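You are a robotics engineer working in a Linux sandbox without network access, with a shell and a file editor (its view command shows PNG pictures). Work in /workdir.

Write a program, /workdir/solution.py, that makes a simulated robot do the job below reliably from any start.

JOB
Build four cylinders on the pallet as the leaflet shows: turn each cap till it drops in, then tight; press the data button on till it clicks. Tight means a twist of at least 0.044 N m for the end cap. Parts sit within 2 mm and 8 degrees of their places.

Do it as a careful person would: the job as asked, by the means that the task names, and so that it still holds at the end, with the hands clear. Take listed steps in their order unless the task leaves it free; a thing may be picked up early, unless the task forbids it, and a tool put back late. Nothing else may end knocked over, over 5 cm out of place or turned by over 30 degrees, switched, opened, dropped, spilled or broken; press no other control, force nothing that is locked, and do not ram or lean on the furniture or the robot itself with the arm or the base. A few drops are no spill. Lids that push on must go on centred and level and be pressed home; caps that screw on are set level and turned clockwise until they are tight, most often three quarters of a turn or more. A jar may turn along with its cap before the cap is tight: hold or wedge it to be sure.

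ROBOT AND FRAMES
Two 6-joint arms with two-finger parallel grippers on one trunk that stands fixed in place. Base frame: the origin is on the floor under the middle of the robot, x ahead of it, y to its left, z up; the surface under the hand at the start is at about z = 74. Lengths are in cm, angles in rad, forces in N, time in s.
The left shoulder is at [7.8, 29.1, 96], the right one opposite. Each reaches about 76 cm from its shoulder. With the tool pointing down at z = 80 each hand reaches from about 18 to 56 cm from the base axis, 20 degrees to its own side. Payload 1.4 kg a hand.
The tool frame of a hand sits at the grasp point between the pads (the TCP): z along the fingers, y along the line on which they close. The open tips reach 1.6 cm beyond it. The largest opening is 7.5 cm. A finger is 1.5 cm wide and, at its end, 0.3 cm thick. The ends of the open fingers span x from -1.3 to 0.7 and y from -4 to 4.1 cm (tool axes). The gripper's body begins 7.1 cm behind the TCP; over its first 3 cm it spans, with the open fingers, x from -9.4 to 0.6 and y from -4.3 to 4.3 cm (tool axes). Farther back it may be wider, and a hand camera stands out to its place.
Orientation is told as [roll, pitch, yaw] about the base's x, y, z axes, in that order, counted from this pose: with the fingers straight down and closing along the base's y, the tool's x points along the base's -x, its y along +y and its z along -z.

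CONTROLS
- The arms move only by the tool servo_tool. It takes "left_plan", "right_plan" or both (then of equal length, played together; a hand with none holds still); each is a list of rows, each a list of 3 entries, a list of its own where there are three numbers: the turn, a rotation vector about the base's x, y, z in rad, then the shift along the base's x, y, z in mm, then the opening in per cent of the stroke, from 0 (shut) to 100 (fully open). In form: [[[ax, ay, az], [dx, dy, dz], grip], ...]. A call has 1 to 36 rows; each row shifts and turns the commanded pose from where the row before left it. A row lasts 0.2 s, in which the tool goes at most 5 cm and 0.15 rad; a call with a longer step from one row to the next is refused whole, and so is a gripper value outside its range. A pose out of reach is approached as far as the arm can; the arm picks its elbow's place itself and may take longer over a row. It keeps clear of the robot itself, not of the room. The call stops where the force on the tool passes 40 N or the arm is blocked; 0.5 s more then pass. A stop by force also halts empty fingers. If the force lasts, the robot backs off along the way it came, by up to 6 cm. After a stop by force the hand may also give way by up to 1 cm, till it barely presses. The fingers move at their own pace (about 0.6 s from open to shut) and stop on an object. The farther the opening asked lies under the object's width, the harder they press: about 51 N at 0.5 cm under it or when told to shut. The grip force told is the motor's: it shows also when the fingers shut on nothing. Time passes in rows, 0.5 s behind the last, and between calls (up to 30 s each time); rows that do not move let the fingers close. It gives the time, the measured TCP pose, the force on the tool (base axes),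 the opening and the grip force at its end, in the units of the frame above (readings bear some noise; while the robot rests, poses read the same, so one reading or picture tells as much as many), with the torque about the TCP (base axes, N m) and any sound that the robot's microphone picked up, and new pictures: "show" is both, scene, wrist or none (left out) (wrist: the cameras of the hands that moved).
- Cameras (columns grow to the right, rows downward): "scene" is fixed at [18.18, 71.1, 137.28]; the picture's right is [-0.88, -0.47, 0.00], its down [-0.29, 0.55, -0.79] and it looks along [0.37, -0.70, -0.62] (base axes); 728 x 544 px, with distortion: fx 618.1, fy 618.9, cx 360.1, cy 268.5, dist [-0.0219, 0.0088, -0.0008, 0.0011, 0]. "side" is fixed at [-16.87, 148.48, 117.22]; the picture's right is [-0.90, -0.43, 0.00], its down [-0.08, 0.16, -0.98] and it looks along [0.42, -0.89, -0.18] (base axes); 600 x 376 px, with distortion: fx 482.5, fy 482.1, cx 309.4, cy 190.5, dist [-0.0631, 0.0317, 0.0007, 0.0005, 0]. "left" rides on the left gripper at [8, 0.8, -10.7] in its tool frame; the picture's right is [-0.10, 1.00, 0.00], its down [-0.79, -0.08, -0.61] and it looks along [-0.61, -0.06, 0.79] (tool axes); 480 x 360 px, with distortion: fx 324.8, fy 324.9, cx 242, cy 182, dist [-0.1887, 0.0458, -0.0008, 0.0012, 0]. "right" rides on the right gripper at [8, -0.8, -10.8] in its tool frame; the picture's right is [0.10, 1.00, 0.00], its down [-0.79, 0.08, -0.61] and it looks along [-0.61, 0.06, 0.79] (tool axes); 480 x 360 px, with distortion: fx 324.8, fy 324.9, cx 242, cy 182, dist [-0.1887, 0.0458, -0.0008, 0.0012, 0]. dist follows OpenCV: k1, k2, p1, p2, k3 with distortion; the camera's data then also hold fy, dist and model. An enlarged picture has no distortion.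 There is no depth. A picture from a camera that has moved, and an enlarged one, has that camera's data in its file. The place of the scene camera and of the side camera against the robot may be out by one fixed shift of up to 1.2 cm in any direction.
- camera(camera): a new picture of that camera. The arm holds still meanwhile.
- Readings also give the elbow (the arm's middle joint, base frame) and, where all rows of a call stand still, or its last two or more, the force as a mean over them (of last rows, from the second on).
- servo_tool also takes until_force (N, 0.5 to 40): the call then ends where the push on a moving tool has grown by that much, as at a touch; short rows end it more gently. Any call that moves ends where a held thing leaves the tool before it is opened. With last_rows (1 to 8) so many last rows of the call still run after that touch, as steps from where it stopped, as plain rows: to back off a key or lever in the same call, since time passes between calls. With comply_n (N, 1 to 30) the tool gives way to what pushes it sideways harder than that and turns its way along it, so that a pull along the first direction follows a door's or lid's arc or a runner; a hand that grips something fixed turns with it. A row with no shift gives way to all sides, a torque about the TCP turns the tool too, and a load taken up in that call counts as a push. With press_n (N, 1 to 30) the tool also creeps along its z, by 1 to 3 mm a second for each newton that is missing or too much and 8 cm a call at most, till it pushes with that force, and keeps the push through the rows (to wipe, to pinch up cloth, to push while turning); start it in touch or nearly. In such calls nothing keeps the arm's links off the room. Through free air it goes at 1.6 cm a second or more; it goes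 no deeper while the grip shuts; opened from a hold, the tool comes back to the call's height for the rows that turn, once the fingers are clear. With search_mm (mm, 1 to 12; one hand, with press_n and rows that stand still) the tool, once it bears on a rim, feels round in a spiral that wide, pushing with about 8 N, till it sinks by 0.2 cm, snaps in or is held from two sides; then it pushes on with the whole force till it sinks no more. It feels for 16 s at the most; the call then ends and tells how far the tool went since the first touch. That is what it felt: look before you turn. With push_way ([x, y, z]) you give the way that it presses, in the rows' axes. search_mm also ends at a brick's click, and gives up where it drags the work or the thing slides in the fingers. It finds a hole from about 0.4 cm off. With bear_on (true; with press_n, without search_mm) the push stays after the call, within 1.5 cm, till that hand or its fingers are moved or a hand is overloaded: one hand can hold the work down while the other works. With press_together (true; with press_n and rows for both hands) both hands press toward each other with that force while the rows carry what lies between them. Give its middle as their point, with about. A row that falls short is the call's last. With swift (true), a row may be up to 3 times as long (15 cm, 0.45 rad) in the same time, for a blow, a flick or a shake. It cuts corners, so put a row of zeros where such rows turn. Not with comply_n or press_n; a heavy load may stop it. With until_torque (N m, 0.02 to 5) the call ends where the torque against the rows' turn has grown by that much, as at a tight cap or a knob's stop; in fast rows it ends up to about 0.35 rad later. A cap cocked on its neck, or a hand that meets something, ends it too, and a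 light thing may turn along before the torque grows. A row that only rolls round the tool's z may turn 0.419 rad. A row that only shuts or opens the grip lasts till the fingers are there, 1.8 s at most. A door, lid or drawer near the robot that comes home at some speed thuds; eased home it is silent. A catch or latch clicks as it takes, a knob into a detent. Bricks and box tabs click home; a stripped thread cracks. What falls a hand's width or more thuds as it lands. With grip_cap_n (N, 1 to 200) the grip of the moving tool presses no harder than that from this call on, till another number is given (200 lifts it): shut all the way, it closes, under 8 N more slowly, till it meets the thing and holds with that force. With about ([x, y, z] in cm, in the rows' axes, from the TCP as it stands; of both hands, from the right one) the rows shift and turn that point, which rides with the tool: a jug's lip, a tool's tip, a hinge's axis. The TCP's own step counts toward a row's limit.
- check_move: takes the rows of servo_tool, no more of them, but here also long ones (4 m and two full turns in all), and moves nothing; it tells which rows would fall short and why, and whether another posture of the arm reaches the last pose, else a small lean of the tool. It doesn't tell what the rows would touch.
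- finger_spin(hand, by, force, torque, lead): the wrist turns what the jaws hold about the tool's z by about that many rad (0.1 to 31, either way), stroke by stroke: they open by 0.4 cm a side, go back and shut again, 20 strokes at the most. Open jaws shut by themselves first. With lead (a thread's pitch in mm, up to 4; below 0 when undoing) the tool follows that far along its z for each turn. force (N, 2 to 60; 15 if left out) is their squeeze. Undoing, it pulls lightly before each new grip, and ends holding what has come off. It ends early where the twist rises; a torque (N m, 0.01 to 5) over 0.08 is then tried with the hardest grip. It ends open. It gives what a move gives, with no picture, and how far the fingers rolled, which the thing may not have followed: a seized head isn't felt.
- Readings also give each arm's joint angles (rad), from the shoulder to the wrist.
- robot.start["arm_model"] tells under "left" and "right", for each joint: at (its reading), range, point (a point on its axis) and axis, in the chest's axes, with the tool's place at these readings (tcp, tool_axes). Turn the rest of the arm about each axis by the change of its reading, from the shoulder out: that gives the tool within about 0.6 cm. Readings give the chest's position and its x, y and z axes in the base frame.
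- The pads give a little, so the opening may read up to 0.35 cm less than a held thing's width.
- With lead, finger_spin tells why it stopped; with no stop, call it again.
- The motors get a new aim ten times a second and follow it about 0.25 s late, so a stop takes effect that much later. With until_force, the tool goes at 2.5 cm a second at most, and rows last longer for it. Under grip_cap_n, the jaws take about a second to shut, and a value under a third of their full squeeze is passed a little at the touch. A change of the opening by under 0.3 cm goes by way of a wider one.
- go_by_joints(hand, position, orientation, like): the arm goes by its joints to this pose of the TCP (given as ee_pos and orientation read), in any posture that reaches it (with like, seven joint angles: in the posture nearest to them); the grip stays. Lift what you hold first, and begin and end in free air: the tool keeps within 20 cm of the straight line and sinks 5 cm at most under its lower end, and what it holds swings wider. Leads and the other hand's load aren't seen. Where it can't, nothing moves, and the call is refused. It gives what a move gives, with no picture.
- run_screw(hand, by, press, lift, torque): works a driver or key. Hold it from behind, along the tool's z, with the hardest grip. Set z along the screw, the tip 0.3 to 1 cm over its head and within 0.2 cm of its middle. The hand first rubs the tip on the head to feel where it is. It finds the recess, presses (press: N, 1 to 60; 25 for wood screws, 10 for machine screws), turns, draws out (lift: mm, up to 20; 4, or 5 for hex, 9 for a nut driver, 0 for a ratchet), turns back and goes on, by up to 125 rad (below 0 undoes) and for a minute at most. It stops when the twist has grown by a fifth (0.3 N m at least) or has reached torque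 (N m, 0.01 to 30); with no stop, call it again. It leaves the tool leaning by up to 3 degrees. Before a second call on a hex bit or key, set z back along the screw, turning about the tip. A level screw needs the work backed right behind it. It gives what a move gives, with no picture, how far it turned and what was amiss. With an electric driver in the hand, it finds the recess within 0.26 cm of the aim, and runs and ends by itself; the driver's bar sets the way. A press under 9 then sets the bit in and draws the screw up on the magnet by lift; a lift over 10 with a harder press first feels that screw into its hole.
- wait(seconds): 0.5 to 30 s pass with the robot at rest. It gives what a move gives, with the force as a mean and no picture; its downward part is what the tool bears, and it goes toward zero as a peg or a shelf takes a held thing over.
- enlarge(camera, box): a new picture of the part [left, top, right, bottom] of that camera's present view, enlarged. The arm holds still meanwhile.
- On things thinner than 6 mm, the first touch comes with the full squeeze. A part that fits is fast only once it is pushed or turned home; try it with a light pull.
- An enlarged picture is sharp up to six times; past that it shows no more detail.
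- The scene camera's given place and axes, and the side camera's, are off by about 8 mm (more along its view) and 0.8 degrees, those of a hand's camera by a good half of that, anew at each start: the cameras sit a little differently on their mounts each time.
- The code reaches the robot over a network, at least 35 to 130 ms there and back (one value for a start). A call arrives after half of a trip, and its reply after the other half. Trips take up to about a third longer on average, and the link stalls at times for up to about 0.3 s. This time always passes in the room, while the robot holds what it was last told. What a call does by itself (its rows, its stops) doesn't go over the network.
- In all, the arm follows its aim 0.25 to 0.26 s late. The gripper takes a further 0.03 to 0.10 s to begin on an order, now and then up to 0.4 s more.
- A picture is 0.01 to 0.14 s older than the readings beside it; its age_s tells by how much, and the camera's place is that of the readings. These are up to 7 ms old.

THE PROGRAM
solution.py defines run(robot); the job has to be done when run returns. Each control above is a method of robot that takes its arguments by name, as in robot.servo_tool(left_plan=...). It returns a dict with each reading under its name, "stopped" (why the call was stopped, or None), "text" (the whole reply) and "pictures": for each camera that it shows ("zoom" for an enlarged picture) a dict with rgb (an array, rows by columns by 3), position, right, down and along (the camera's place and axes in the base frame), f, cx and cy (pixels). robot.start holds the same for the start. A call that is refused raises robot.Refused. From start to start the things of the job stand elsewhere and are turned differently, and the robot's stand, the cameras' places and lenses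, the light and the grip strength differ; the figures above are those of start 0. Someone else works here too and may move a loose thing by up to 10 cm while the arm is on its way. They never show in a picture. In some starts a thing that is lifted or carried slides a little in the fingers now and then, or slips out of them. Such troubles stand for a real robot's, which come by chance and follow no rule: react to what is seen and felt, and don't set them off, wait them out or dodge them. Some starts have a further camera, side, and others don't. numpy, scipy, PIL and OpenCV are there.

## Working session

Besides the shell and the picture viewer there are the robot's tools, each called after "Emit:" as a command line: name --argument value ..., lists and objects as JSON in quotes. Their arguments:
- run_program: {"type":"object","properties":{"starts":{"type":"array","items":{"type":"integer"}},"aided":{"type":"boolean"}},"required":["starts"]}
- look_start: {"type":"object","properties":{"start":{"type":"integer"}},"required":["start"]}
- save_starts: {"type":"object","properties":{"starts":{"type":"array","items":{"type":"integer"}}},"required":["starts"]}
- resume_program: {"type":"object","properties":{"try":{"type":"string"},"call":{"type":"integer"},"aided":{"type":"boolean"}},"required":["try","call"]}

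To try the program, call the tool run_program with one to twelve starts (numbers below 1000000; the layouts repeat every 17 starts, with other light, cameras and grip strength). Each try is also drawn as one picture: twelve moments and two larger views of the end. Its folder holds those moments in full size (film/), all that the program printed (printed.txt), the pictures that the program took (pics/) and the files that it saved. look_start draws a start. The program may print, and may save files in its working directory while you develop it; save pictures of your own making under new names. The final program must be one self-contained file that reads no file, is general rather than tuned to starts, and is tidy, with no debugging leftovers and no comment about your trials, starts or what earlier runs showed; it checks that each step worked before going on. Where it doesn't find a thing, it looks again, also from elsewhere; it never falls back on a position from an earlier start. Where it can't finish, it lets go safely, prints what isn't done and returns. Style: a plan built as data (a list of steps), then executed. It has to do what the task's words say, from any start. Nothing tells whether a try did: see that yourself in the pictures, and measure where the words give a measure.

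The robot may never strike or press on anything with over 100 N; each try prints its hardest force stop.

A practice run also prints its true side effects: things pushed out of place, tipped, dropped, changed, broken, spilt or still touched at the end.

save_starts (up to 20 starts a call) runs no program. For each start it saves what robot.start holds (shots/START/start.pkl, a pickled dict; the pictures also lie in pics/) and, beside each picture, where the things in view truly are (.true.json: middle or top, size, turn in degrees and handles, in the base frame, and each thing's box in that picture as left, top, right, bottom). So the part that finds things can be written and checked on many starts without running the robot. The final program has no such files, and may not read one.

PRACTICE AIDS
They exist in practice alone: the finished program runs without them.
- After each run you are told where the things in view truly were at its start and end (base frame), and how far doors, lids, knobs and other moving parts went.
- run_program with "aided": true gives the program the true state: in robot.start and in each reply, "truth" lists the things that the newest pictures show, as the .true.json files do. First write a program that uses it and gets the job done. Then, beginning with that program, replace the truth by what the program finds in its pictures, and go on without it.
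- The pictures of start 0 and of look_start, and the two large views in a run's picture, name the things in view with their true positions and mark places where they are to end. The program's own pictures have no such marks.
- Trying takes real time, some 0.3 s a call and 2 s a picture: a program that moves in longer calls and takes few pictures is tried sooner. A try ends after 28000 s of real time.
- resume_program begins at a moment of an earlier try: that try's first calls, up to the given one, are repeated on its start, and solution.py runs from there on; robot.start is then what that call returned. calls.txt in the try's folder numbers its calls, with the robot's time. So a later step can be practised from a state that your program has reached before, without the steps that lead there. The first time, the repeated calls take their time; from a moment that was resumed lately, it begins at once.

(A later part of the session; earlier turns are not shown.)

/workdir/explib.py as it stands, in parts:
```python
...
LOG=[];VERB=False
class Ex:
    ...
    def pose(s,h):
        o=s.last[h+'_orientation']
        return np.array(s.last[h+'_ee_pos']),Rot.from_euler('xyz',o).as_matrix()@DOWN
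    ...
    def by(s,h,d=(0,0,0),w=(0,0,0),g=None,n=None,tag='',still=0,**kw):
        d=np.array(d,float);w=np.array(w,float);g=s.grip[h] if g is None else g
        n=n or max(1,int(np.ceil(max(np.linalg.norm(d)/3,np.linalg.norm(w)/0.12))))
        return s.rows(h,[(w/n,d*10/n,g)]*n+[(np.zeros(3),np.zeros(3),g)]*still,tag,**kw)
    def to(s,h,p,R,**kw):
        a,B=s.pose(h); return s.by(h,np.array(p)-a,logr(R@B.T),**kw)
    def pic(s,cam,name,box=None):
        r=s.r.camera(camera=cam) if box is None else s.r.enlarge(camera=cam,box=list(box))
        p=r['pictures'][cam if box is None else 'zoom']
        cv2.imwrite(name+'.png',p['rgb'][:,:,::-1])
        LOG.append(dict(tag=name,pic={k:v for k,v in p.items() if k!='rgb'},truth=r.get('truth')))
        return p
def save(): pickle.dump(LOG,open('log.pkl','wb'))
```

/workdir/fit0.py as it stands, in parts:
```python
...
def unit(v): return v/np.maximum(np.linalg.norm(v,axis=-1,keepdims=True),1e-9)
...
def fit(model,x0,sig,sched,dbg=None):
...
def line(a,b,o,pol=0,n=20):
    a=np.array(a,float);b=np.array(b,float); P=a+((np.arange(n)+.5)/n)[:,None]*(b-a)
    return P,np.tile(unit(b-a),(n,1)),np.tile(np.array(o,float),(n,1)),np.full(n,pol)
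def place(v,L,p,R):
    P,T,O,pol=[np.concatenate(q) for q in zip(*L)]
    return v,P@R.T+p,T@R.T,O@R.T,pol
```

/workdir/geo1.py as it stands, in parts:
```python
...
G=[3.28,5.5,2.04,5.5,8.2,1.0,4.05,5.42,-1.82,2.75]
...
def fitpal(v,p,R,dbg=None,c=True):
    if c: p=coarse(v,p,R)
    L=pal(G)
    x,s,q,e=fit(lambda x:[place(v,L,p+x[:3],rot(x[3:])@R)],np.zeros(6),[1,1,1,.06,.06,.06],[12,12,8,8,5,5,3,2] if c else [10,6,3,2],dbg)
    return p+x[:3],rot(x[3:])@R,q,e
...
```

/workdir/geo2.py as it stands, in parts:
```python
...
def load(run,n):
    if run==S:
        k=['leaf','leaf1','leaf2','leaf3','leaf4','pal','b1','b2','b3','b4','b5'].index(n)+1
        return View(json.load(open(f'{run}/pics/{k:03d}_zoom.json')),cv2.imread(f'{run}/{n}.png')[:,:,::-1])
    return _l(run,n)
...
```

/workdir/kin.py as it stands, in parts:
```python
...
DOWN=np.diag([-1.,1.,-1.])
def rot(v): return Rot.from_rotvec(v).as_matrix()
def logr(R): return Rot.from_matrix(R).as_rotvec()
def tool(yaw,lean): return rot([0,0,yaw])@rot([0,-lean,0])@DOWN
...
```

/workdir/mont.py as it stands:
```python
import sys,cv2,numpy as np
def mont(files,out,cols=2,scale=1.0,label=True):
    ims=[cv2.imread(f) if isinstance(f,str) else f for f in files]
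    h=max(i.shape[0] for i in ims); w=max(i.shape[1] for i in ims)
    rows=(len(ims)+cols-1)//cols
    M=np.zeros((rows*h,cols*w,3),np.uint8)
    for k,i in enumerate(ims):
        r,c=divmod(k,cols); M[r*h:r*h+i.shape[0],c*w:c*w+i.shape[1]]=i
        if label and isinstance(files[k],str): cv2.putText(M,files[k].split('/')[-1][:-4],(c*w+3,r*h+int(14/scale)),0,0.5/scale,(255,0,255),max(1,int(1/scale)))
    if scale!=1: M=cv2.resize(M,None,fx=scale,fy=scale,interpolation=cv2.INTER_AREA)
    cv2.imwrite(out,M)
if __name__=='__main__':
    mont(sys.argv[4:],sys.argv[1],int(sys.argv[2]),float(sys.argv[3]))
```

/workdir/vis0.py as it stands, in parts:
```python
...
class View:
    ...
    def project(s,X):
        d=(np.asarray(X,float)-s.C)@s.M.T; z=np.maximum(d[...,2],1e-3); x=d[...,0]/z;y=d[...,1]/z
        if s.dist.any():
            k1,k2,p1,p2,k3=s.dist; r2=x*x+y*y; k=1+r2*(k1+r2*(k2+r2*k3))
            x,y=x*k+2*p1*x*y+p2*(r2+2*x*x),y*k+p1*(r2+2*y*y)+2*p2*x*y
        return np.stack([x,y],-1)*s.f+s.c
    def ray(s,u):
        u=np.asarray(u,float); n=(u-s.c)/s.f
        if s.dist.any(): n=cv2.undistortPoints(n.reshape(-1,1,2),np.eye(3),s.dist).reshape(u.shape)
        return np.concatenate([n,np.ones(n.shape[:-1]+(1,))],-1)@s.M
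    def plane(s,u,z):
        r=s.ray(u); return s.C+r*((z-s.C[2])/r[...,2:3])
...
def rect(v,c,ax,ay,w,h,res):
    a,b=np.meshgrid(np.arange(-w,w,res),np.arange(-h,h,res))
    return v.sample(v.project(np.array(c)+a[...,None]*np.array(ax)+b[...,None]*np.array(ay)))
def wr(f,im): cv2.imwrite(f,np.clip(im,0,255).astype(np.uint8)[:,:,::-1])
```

View /workdir/view/a.png

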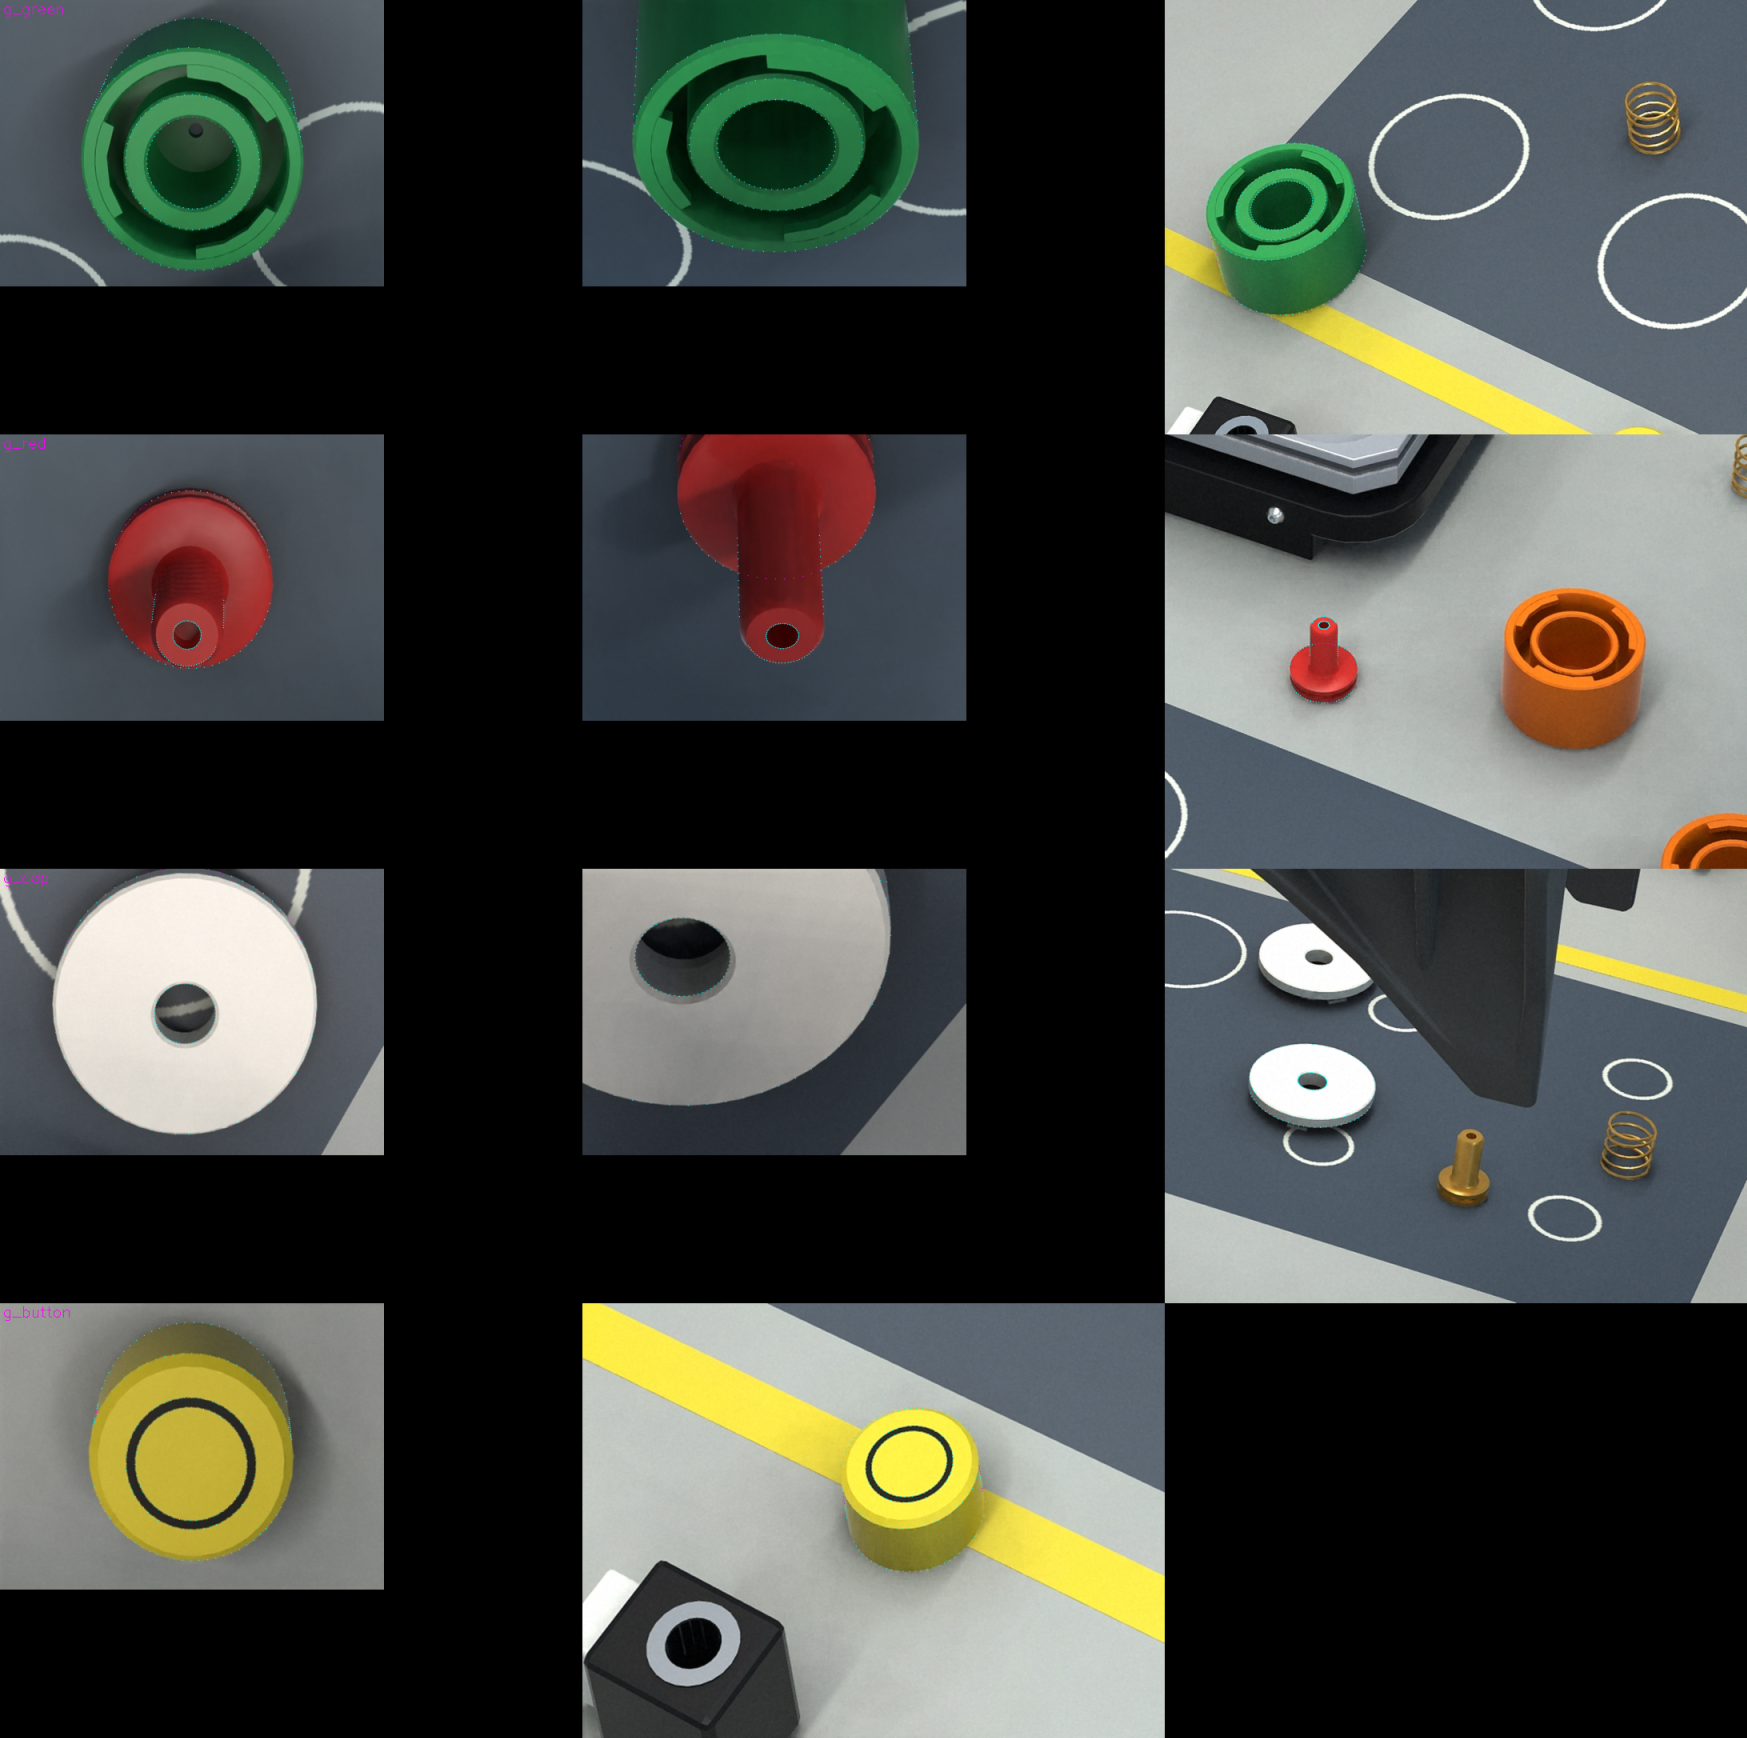

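```bash
cd /workdir
cat > an1.py <<'EOF'
from geo1 import *
import geo1
geo1.G[:]=[3.291,5.5,2.047,5.53,8.203,0.98,4.037,5.527,-1.885,2.7]
run='runs/003_start9'
p0=np.array([34.6,1.5,78.1]);R0=rot([0,0,np.radians(2)])
v=load(run,'a'); p,R,q,e=fitpal(v,p0,R0); print(p,np.degrees(logr(R@R0.T)),q,e)
for ax in range(3):
  for sg in (1,-1):
    for i in range(0,8,2):
        v=load(run,f's{ax}_{sg}_{i}'); p,R,q,e=fitpal(v,p,R,c=False)
        print(ax,sg,i,((p-p0)*10).round(2),np.degrees(logr(R@R0.T)).round(2),round(q,2),round(e,2))
EOF
python3 an1.py
```

```text
[34.35210523  1.86399869 78.34510894] [ 1.14527186 -0.05109045 -0.30835909] 0.8605442176870748 0.13263181085348735
0 1 0 [-2.15  4.22  2.36] [ 1.2   0.13 -0.21] 0.88 0.11
0 1 2 [-1.91  4.67  2.7 ] [ 1.21  0.1  -0.14] 0.88 0.12
0 1 4 [-1.48  4.81  2.53] [ 1.19  0.03 -0.08] 0.87 0.11
0 1 6 [-1.42  5.16  2.3 ] [ 1.2   0.15 -0.05] 0.88 0.11
0 -1 0 [-1.22  4.9   2.3 ] [ 1.18  0.11 -0.04] 0.88 0.12
0 -1 2 [-1.83  4.78  2.45] [ 1.26  0.12 -0.09] 0.87 0.12
0 -1 4 [-2.39  3.87  2.68] [ 1.16  0.08 -0.21] 0.88 0.12
0 -1 6 [-3.02  3.34  2.54] [ 1.16  0.07 -0.24] 0.89 0.11
1 1 0 [-3.14  4.08  2.69] [ 1.23  0.15 -0.28] 0.88 0.12
1 1 2 [-2.23  4.43  2.85] [ 1.15  0.07 -0.2 ] 0.88 0.12
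1 1 4 [-1.34  4.64  2.54] [ 1.11  0.02 -0.12] 0.88 0.12
1 1 6 [-1.08  4.91  2.56] [ 1.13  0.01 -0.07] 0.9 0.11
1 -1 0 [-1.48  4.87  2.48] [ 1.08 -0.01 -0.1 ] 0.89 0.1
1 -1 2 [-1.97  4.35  2.51] [ 1.11  0.05 -0.17] 0.89 0.1
1 -1 4 [-2.46  4.23  2.42] [ 1.19  0.09 -0.23] 0.89 0.11
1 -1 6 [-2.74  3.36  2.26] [ 1.18  0.1  -0.27] 0.87 0.1
2 1 0 [-2.98  3.95  2.53] [ 1.2   0.12 -0.28] 0.87 0.12
2 1 2 [-2.73  4.09  2.44] [ 1.23  0.15 -0.24] 0.88 0.11
2 1 4 [-2.76  4.26  3.03] [ 1.19  0.12 -0.25] 0.88 0.12
2 1 6 [-2.67  4.    2.84] [ 1.21  0.11 -0.28] 0.88 0.12
2 -1 0 [-2.84  3.95  2.69] [ 1.2   0.11 -0.26] 0.88 0.12
2 -1 2 [-2.58  3.76  2.51] [ 1.19  0.09 -0.25] 0.88 0.1
2 -1 4 [-2.36  3.57  2.62] [ 1.14  0.06 -0.27] 0.89 0.12
2 -1 6 [-2.26  3.59  2.55] [ 1.14  0.06 -0.26] 0.89 0.11
```

```bash
cd /workdir; cat > e5.py <<'EOF'
def run(robot):
    e=Ex(robot); h='left'
    S=View(robot.start['pictures']['scene'])
    e.to('right',[25,-35,98],tool(0,0.1))
    p=np.array([38,30,92.]); y=S.C-p; y/=np.linalg.norm(y)
    z=np.array([0,0,-1.]); z-=y*(z@y); z/=np.linalg.norm(z); R=np.stack([np.cross(y,z),y,z],1)
    e.to(h,p,R,g=0,still=4); e.to(h,p,R)
    u=S.project(p); e.pic('scene','side1',[u[0]-130,u[1]-150,u[0]+130,u[1]+45]); e.pic('scene','side2',[u[0]-60,u[1]-55,u[0]+60,u[1]+35])
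    LOG.append(dict(tag='pose1',pose=e.pose(h)))
    R2=R@rot([0,0,np.pi/2]); e.to(h,p,R2,g=50,still=4); e.to(h,p,R2)
    e.pic('scene','front1',[u[0]-130,u[1]-150,u[0]+130,u[1]+45]); e.pic('scene','front2',[u[0]-60,u[1]-55,u[0]+60,u[1]+35])
    LOG.append(dict(tag='pose2',pose=e.pose(h)))
    for h,p,az in (('left',[48,12,86],-0.0),('right',[28,-3,86],0.8)):
        if h=='right': e.to('left',[25,35,98],tool(0,0.1))
        e.to(h,p,tool(az,0.1))
        for g in (100,60,25,0):
            e.by(h,g=g,still=3); e.pic(h,f'{h}{g}',[140,100,340,250]); LOG.append(dict(tag=f'P{h}{g}',pose=e.pose(h),w=e.last[h+'_grip_width']))
    save()
EOF
(cat kin.py; grep -v '^from kin' vis0.py; cat explib.py e5.py) > solution.py
```

```text
(no output)
```

Emit:
run_program --starts '[6]'

```text
start 6: the program ran to its end; ended at 28 s after 28 calls; force stops 0; side effects: none; picture: runs/008_start6/film.png
truly, at the start (base frame, cm): workpiece pallet middle [42.9, -1.1, 76.4], turned -177.0 degrees; wide-bore barrel middle [29.9, 6.3, 75.2], turned 125.0 degrees; large piston middle [49.7, 24.1, 75.1], turned 159.0 degrees; coil spring middle [58.4, -2.9, 74.8], turned -20.0 degrees; narrow-bore barrel middle [54.6, -8.4, 75.2], turned -178.0 degrees; small piston middle [60.0, -9.2, 75.1], turned 94.0 degrees; coil spring middle [24.0, -12.7, 74.8], turned -72.0 degrees; wide-bore barrel middle [40.9, 20.5, 75.2], turned -52.0 degrees; large piston middle [59.0, 22.9, 75.1], turned -37.0 degrees; coil spring middle [34.2, -27.7, 74.8], turned 108.0 degrees; narrow-bore barrel middle [46.9, -24.3, 75.2], turned -18.0 degrees; small piston middle [51.2, 19.3, 75.1], turned 86.0 degrees; coil spring middle [50.4, -13.7, 74.8], turned 49.0 degrees; end cap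 middle [54.6, -23.6, 74.4], turned -80.0 degrees; end cap middle [29.0, -30.1, 74.4], turned 111.0 degrees; end cap middle [63.3, -23.0, 74.4], turned -2.0 degrees
truly, at the end (base frame, cm): workpiece pallet middle [42.9, -1.1, 76.4], turned -177.0 degrees; wide-bore barrel middle [29.9, 6.3, 75.2], turned 125.0 degrees; large piston middle [49.7, 24.1, 75.1], turned 159.0 degrees; coil spring middle [58.4, -2.9, 74.8], turned -20.0 degrees; narrow-bore barrel middle [54.6, -8.4, 75.2], turned -178.0 degrees; small piston middle [60.0, -9.2, 75.1], turned 94.0 degrees; coil spring middle [24.0, -12.7, 74.8], turned -72.0 degrees; wide-bore barrel middle [40.9, 20.5, 75.2], turned -52.0 degrees; large piston middle [59.0, 22.9, 75.1], turned -37.0 degrees; coil spring middle [34.2, -27.7, 74.8], turned 108.0 degrees; narrow-bore barrel middle [46.9, -24.3, 75.2], turned -18.0 degrees; small piston middle [51.2, 19.3, 75.1], turned 86.0 degrees; coil spring middle [50.4, -13.7, 74.8], turned 49.0 degrees; end cap middle [54.6, -23.6, 74.4], turned -80.0 degrees; end cap middle [29.0, -30.1, 74.4], turned 111.0 degrees; end cap middle [63.3, -23.0, 74.4], turned -2.0 degrees
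```

```bash
cd /workdir; R=$(ls -d runs/* | tail -1); rm view/a.png; python3 - <<EOF
from vis0 import *
run='$R'; L={l['tag']:l for l in pickle.load(open(run+'/log.pkl','rb'))}
ims=[]
for n,k,ax in (('side1','pose1',0),('front1','pose2',1)):
    p,R=L[k]['pose']; v=load(run,n)
    im=rect(v,p-R[:,2]*7,R[:,ax],R[:,2],12,11,0.04)
    im=255*(im/255)**0.6
    for k in range(0,600,25): im[:,k:k+1][::5]=(255,0,0) if k!=300 else (0,255,0)
    for k in range(0,550,25): im[k:k+1][:,::5]=(255,0,0) if k!=450 else (0,255,0)
    ims.append(im)
wr('view/a.png',np.hstack(ims))
EOF
python3 mont.py view/b.png 4 0.8 $R/left{100,60,25,0}.png $R/right{100,60,25,0}.png
```

```text
(no output)
```

View /workdir/view/a.png

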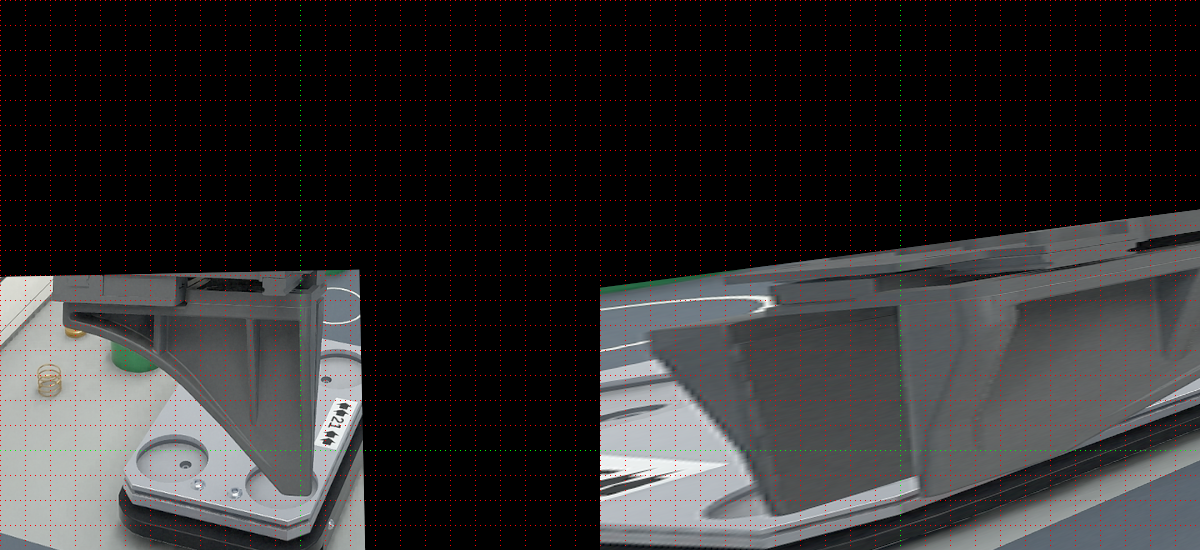

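View /workdir/view/b.png

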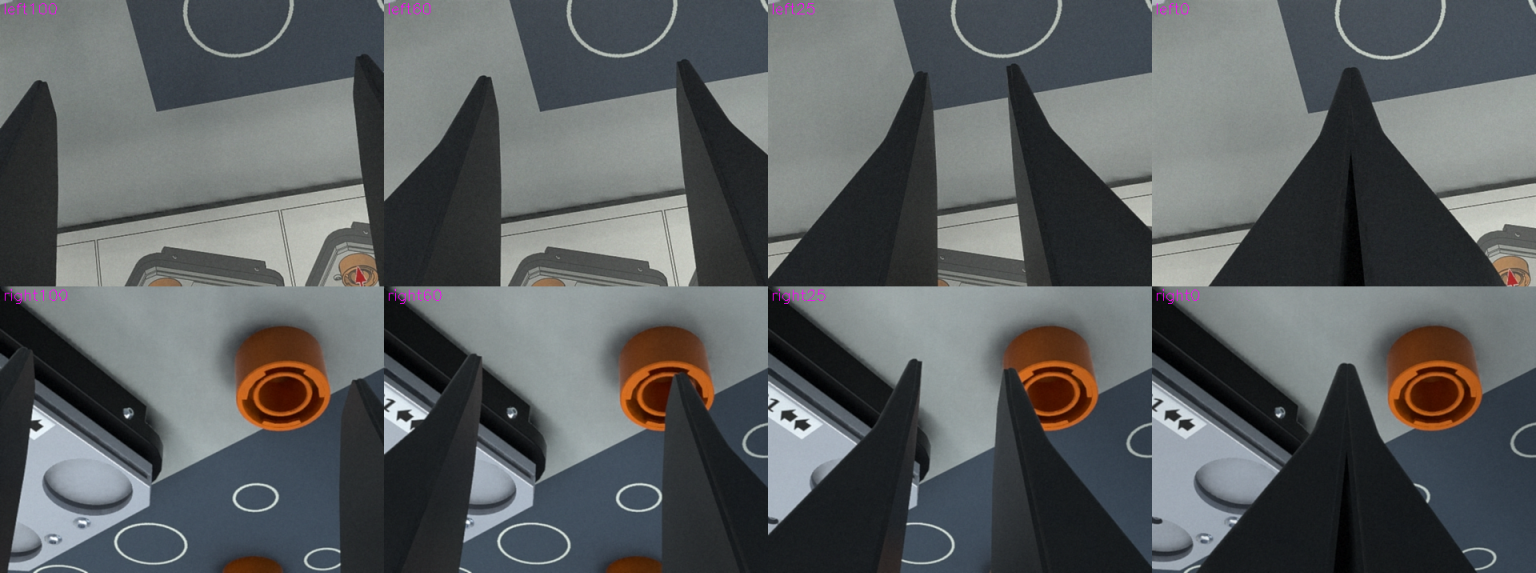

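```bash
cd /workdir; cat > geo3.py <<'EOF'
from fit0 import *
run='runs/008_start6'; L={l['tag']:l for l in pickle.load(open(run+'/log.pkl','rb'))}
def fing(g,w):
    t0,t1,zk,t2,xf,xg=g; out=[]; xa=0.55
    for s in (1,-1):
        y=s*w/2
        A0=np.array([xa,y+s*t0,1.6]);A1=np.array([xa+.05,y+s*t1,zk]);A2=np.array([xa+.1,y+s*t2,-3.5])
        out+=[line(A0+.1*(A1-A0),A1+.1*(A0-A1),[0,s,0],1,14),line(A1+.1*(A2-A1),A2,[0,s,0],1,14),line([xa,y+s*.04,1.6],[xa,y+s*(t0-.04),1.6],[0,0,1],1,4)]
        if w>3: out+=[line([xa-.15,y,1.6],[xf+.1,y,1.6],[0,-s,0],1,6),line([xf-.2,y,1.4],[xg,y,-2.0],[0,-s,0],1,14)]
    return out
VS=[(i,load(run,f'{h}{g}'),L[f'P{h}{g}']['pose'],L[f'P{h}{g}']['w']) for i,h in enumerate(('left','right')) for g in (100,60,25,0)]
print([v[3] for v in VS],[((v.C-p)@R).round(2) for i,v,(p,R),w in VS])
def model(x): return [place(v,fing(x[:6],w),p+R@x[6+6*i:9+6*i],R@rot(x[9+6*i:12+6*i])) for i,v,(p,R),w in VS]
x=np.r_[.2,.6,-.8,2.,-.7,-4.1,np.zeros(12)]
x,*_=fit(model,x,np.r_[[1e-4]*6,[.5,.5,.5,.001,.001,.001]*2],[30,30,20,20,12])
x,s,q,e=fit(model,x,np.r_[[.1,.3,.5,.5,.3,.5],[.5,.5,.5,.01,.01,.01]*2],[12,12,8,8,5,5,3,3,2,2],('view/b.png',4,0.4))
print(x.round(3),s.round(3),q,e)
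# beam and leaflet corners from scene pictures
def tri(obs):
    A=0;b=0
    for s,uv in obs:
        v=View(pickle.load(open(f'shots/{s}/start.pkl','rb'))['pictures']['scene']); r=unit(v.ray(np.array(uv,float))); M=np.eye(3)-np.outer(r,r); A=A+M;b=b+M@v.C
    return np.linalg.solve(A,b).round(1)
print('beam front-right top',tri([(5,(1069-728,487)),(12,(140,513)),(9,(797-728,378)),(3,(783-728,862-544))]))
print('beam front-left top',tri([(7,(1213-728,962-544)),(12,(275,119)),(14,(222,655-544)),(4,(328,8)),(13,(918-728,111))]))
EOF
python3 geo3.py
```

```text
[7.51, 4.51, 1.89, 0.0, 7.51, 4.51, 1.89, 0.0] [array([  7.97,   0.74, -10.96]), array([  7.97,   0.77, -10.96]), array([  7.95,   0.84, -11.01]), array([  7.97,   0.79, -11.  ]), array([  7.86,  -0.74, -10.8 ]), array([  7.86,  -0.73, -10.8 ]), array([  7.85,  -0.74, -10.8 ]), array([  7.86,  -0.73, -10.8 ])]
[ 1.690e-01  6.310e-01 -1.169e+00  1.560e+00 -1.269e+00 -3.831e+00
  4.960e-01  1.620e-01 -2.020e-01  5.000e-03 -4.000e-03  1.300e-02
  4.590e-01 -8.000e-02 -5.410e-01 -6.000e-03 -1.400e-02 -1.000e-03] [0.004 0.006 0.028 0.015 0.029 0.041 0.007 0.002 0.018 0.001 0.004 0.001
 0.007 0.002 0.016 0.001 0.004 0.001] 0.44494047619047616 0.3237492443427381
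beam front-right top [ 17.6 -40.5  82.7]
beam front-left top [16.7 43.4 86.4]
```

View /workdir/view/b.png

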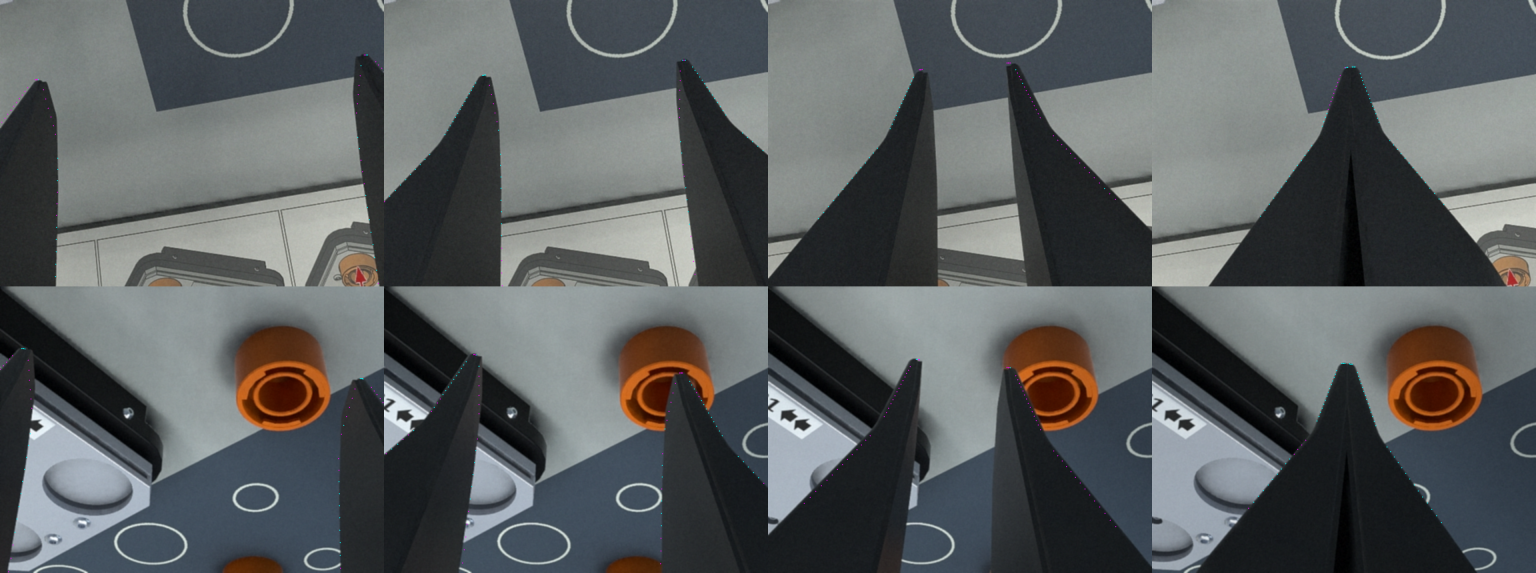

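```bash
cd /workdir; python3 - <<'EOF'
import re
s=open('geo3.py').read()
s=s.replace("def model(x)","""from kin import *
d=pickle.load(open('shots/6/start.pkl','rb')); MT=[]
for h in ('left','right'):
    v=View(d['pictures'][h]); p=np.array(d[h+'_ee_pos']); R=Rot.from_euler('xyz',d[h+'_orientation']).as_matrix()@DOWN
    MT.append(((v.C-p)@R,v.M@R)); print(MT[-1][0].round(2),MT[-1][1].round(3).tolist())
VS=[(i,v,(v.C-v.M.T@MT[i][1]@MT[i][0],v.M.T@MT[i][1]),w) for i,v,_,w in VS if w>1]
def model(x)""",1)
s=s[:s.index('# beam')].replace("('view/b.png',4,0.4)","('view/b.png',3,0.5)")
open('geo3.py','w').write(s)
EOF
python3 geo3.py; python3 - <<'EOF'
from vis0 import *
from mont import mont
ims=[]
for s in (5,12,7,14,3,10):
    v=View(pickle.load(open(f'shots/{s}/start.pkl','rb'))['pictures']['scene']); im=v.img.astype(np.uint8)[:,:,::-1].copy()
    for z,x,y,c in ((85,15,42,(0,0,255)),):
        P=np.array([[x,-y,z],[x,y,z],[x-25,y,z],[x-25,-y,z]]); 
        for a,b in zip(P,np.roll(P,1,0)):
            for t in np.linspace(0,1,60): cv2.circle(im,tuple(int(q) for q in np.clip(v.project(a+t*(b-a)),-9999,9999)),2,c,-1)
    ims.append(im)
mont(ims,'view/a.png',3,0.65)
EOF
```

```text
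[7.51, 4.51, 1.89, 0.0, 7.51, 4.51, 1.89, 0.0] [array([  7.97,   0.74, -10.96]), array([  7.97,   0.77, -10.96]), array([  7.95,   0.84, -11.01]), array([  7.97,   0.79, -11.  ]), array([  7.86,  -0.74, -10.8 ]), array([  7.86,  -0.73, -10.8 ]), array([  7.85,  -0.74, -10.8 ]), array([  7.86,  -0.73, -10.8 ])]
[  8.01   0.78 -10.98] [[-0.096, 0.995, 0.001], [-0.786, -0.075, -0.614], [-0.611, -0.059, 0.789]]
[  7.95  -0.63 -10.78] [[0.099, 0.995, -0.0], [-0.787, 0.079, -0.612], [-0.609, 0.061, 0.791]]
[ 2.920e-01  7.610e-01 -1.102e+00  1.756e+00 -5.930e-01 -3.234e+00
  2.140e-01  1.280e-01  2.500e-01 -1.000e-03  1.400e-02  4.000e-03
  2.550e-01  3.900e-02 -1.200e-01 -2.000e-03  6.000e-03  5.000e-03] [0.005 0.008 0.027 0.019 0.023 0.034 0.007 0.002 0.009 0.001 0.005 0.001
 0.008 0.002 0.011 0.001 0.005 0.001] 0.5919117647058824 0.22932789055180702
```

View /workdir/view/a.png

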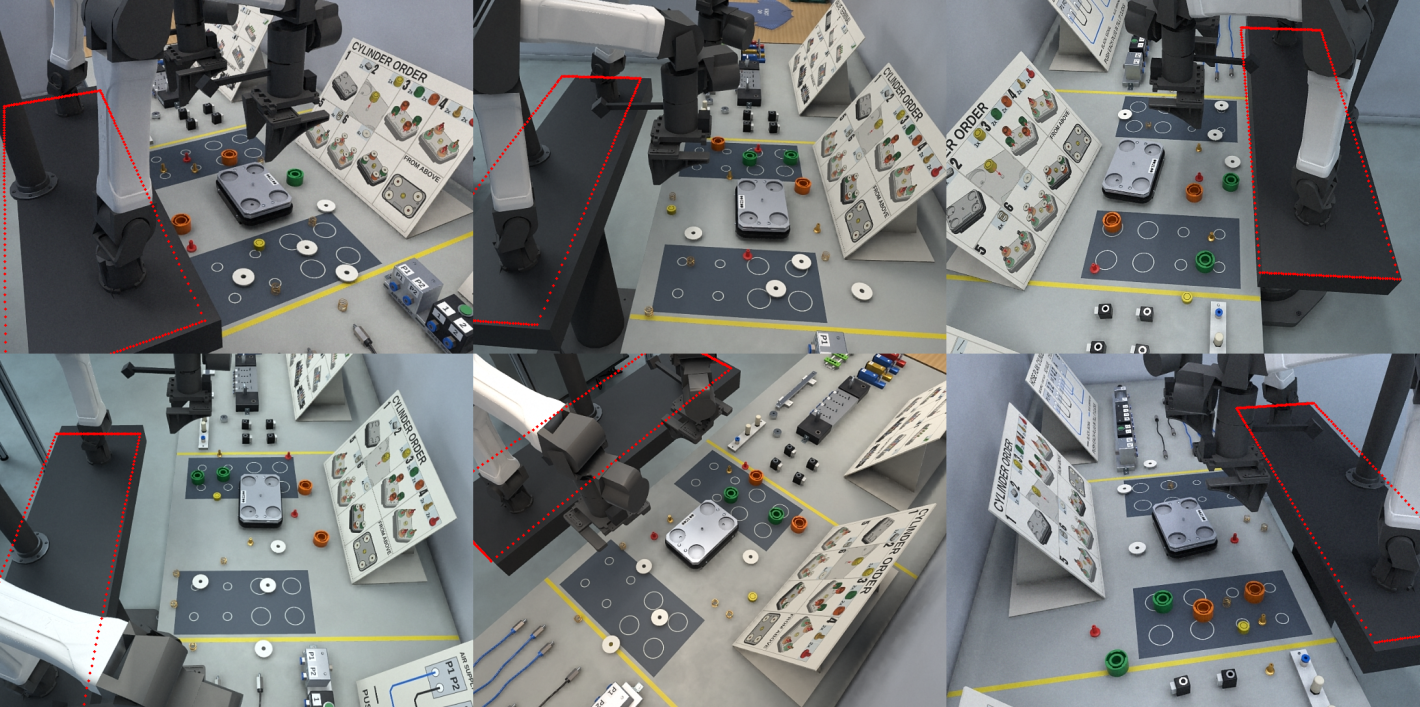

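```bash
cd /workdir
cat > geo4.py <<'EOF'
from geo2 import *
import scipy.optimize as so
A='runs/007_start9'
items=[(A,'p5_0',P(1022,762),.8),(A,'p5_1',P(1428,755),.8),(S,'b2',(610,148),.8),(S,'b4',(580,345),.8)]
def helix(g,ph,hand):
    r,turns,z0,z1=g; t=np.linspace(0,1,300); a=ph+hand*2*pi*turns*t
    return np.stack([r*np.cos(a),r*np.sin(a),z0+(z1-z0)*t],1)
ims=[]
for run,n,uv,z in items:
    v=load(run,n); im=v.img.copy(); k=np.clip((im[...,0]*.7+im[...,1]*.3-im[...,2])/40,0,1).astype('f'); p=v.plane(np.array(uv,float),74.8)-[0,0,.8]
    if run==S: p=v.plane(np.array(uv,float),73.5)-[0,0,.8]
    best=None
    for hand in(1,-1):
      for turns in (4,4.5,5):
        for ph in np.arange(0,6.28,1.05):
            x=np.r_[0,0,0,0,0,ph,turns,1.55]
            for sg in (3,1.5):
                kk=cv2.GaussianBlur(k,(0,0),sg*(1 if run==A else .5))
                def f(x):
                    u=v.project(p+x[:3]+helix([.7,x[6],.04,x[7]],x[5],hand)@rot(np.r_[x[3:5],0]).T).astype('f')
                    return np.r_[1.2-cv2.remap(kk,u[None,:,0],u[None,:,1],cv2.INTER_CUBIC)[0],x[3:5]*8]
                r=so.least_squares(f,x,jac=lambda x:np.stack([(f(x+d)-f(x-d))/2/d.sum() for d in np.diag([.004,.004,.004,.004,.004,.02,.01,.004])],1),max_nfev=30); x=r.x
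            if best is None or r.cost<best[0]: best=(r.cost,hand,x)
    c,hand,x=best; print(n,round(c,1),hand,(p+x[:3]).round(2),np.degrees(x[3:5]).round(1),x[5:].round(3))
    im=cv2.resize(im,None,fx=2,fy=2); U=v.project(p+x[:3]+helix([.7,x[6],.04,x[7]],x[5],hand)@rot(np.r_[x[3:5],0]).T)
    for a in U: cv2.circle(im,tuple(int(q) for q in (a*2+.5).round()),1,(0,255,255),-1)
    m=(U.mean(0)*2).astype(int); w=330 if run==A else 120; ims.append(cv2.resize(im[max(0,m[1]-w):m[1]+w,m[0]-w:m[0]+w],(400,400)))
wr('view/a.png',np.hstack(ims))
EOF
python3 geo4.py; python3 - <<'EOF'
from vis0 import *
import collections
H=collections.defaultdict(list)
for s in range(17):
  for c in ('scene','left','right'):
    im=cv2.imread(f'shots/{s}/pics/000_{c}.png'); hsv=cv2.cvtColor(im.astype('f')/255,cv2.COLOR_BGR2HSV)
    for t in json.load(open(f'shots/{s}/pics/000_{c}.true.json'))['things']:
        x0,y0,x1,y1=t['box']; q=hsv[max(0,y0):y1,max(0,x0):x1].reshape(-1,3)
        if len(q)<60 or 'pallet' in t['name']: continue
        if 'cap' in t['name']: q=q[q[:,2]>=np.percentile(q[:,2],70)]
        else: ch=q[:,1]*q[:,2]; q=q[ch>=np.percentile(ch,80)]
        H[t['name']].append([np.median((q[:,0]+60)%360-60),np.median(q[:,1]),np.median(q[:,2])])
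for k,v in H.items(): print(k,len(v),np.percentile(v,[3,15,50,85,97],axis=0).T.round(2).tolist())
EOF
```

```text
p5_0 6.8 1 [ 40.43 -27.11  74.31] [-1.1 -1.6] [0.168 3.898 1.984]
p5_1 6.2 1 [ 40.03 -27.16  74.08] [-1.5  1.8] [1.018 3.794 1.609]
b2 8.2 1 [52.31 29.32 72.88] [-1.4 -2.6] [3.276 4.01  1.897]
b4 7.1 1 [ 32.54 -12.12  72.74] [-2.1  0.5] [2.198 3.958 1.771]Traceback (most recent call last):
  File "<stdin>", line 8, in <module>
KeyError: 'box'
```

View /workdir/view/a.png

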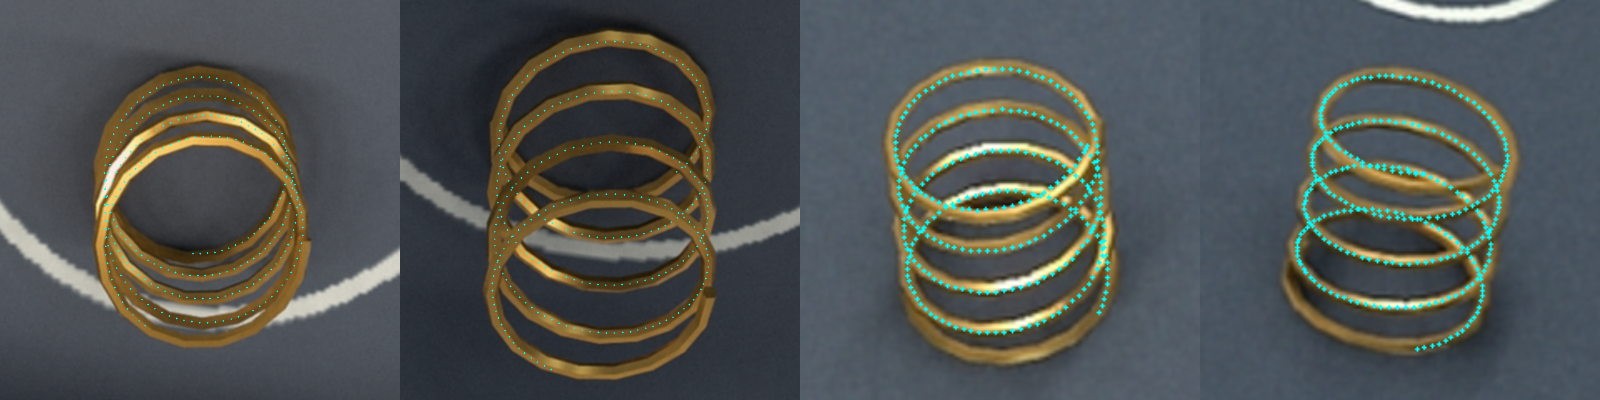

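```bash
cd /workdir; python3 - <<'EOF'
from vis0 import *
import collections
H=collections.defaultdict(list)
for s in range(17):
  for c in ('scene','left','right'):
    im=cv2.imread(f'shots/{s}/pics/000_{c}.png'); hsv=cv2.cvtColor(im.astype('f')/255,cv2.COLOR_BGR2HSV)
    for t in json.load(open(f'shots/{s}/pics/000_{c}.true.json'))['things']:
        if 'box' not in t: continue
        x0,y0,x1,y1=t['box']; q=hsv[max(0,y0):y1,max(0,x0):x1].reshape(-1,3)
        if len(q)<60 or 'pallet' in t['name']: continue
        if 'cap' in t['name']: q=q[q[:,2]>=np.percentile(q[:,2],70)]
        else: ch=q[:,1]*q[:,2]; q=q[ch>=np.percentile(ch,80)]
        H[t['name']].append([np.median((q[:,0]+60)%360-60),np.median(q[:,1]),np.median(q[:,2])])
for k,v in H.items(): print(k,len(v),np.percentile(np.array(v,float),[3,15,50,85,97],axis=0).T.round(2).tolist())
# camera housing
from mont import mont
im=cv2.imread('shots/6/pics/000_scene.png')[20:280,380:660]; im2=cv2.imread('shots/8/pics/000_scene.png')[0:260,160:440];im3=cv2.imread('shots/12/pics/000_scene.png')[40:300,160:440]
out=[]
for s,h,(x,y) in ((6,'left',(380,20)),(8,'right',(160,0)),(12,'right',(160,40))):
    d=pickle.load(open(f'shots/{s}/start.pkl','rb')); v=View(d['pictures']['scene']); c=View(d['pictures'][h])
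    im=rect(v,c.C+[4,0,-1],[1,0,0],[0,0,-1],12,12,0.05); im=255*(im/255)**.6
    for k in range(0,480,20): im[:,k:k+1][::5]=(255,0,0) if k!=160 else (0,255,0); im[k:k+1][:,::5]=(255,0,0) if k!=220 else (0,255,0)
    out.append(im)
wr('view/a.png',np.hstack(out))
EOF
```

```text
wide-bore barrel 83 [[20.69, 22.29, 23.84, 24.9, 25.73], [0.62, 0.72, 0.78, 0.82, 0.85], [0.54, 0.62, 0.69, 0.82, 0.9]]
large piston 77 [[-0.7, -0.53, 1.12, 1.99, 6.69], [0.61, 0.66, 0.72, 0.73, 0.76], [0.47, 0.52, 0.6, 0.73, 0.82]]
coil spring 139 [[33.02, 35.43, 38.02, 42.97, 117.28], [0.19, 0.29, 0.37, 0.45, 0.54], [0.35, 0.42, 0.51, 0.65, 0.76]]
narrow-bore barrel 80 [[130.17, 134.53, 138.03, 141.35, 142.9], [0.43, 0.52, 0.58, 0.62, 0.64], [0.4, 0.44, 0.49, 0.58, 0.69]]
small piston 69 [[34.1, 37.28, 39.13, 42.81, 45.29], [0.43, 0.49, 0.57, 0.62, 0.67], [0.4, 0.46, 0.61, 0.77, 0.86]]
end cap 121 [[0.0, 33.75, 60.0, 196.36, 210.0], [0.0, 0.02, 0.04, 0.07, 0.1], [0.73, 0.8, 0.91, 1.0, 1.0]]
```

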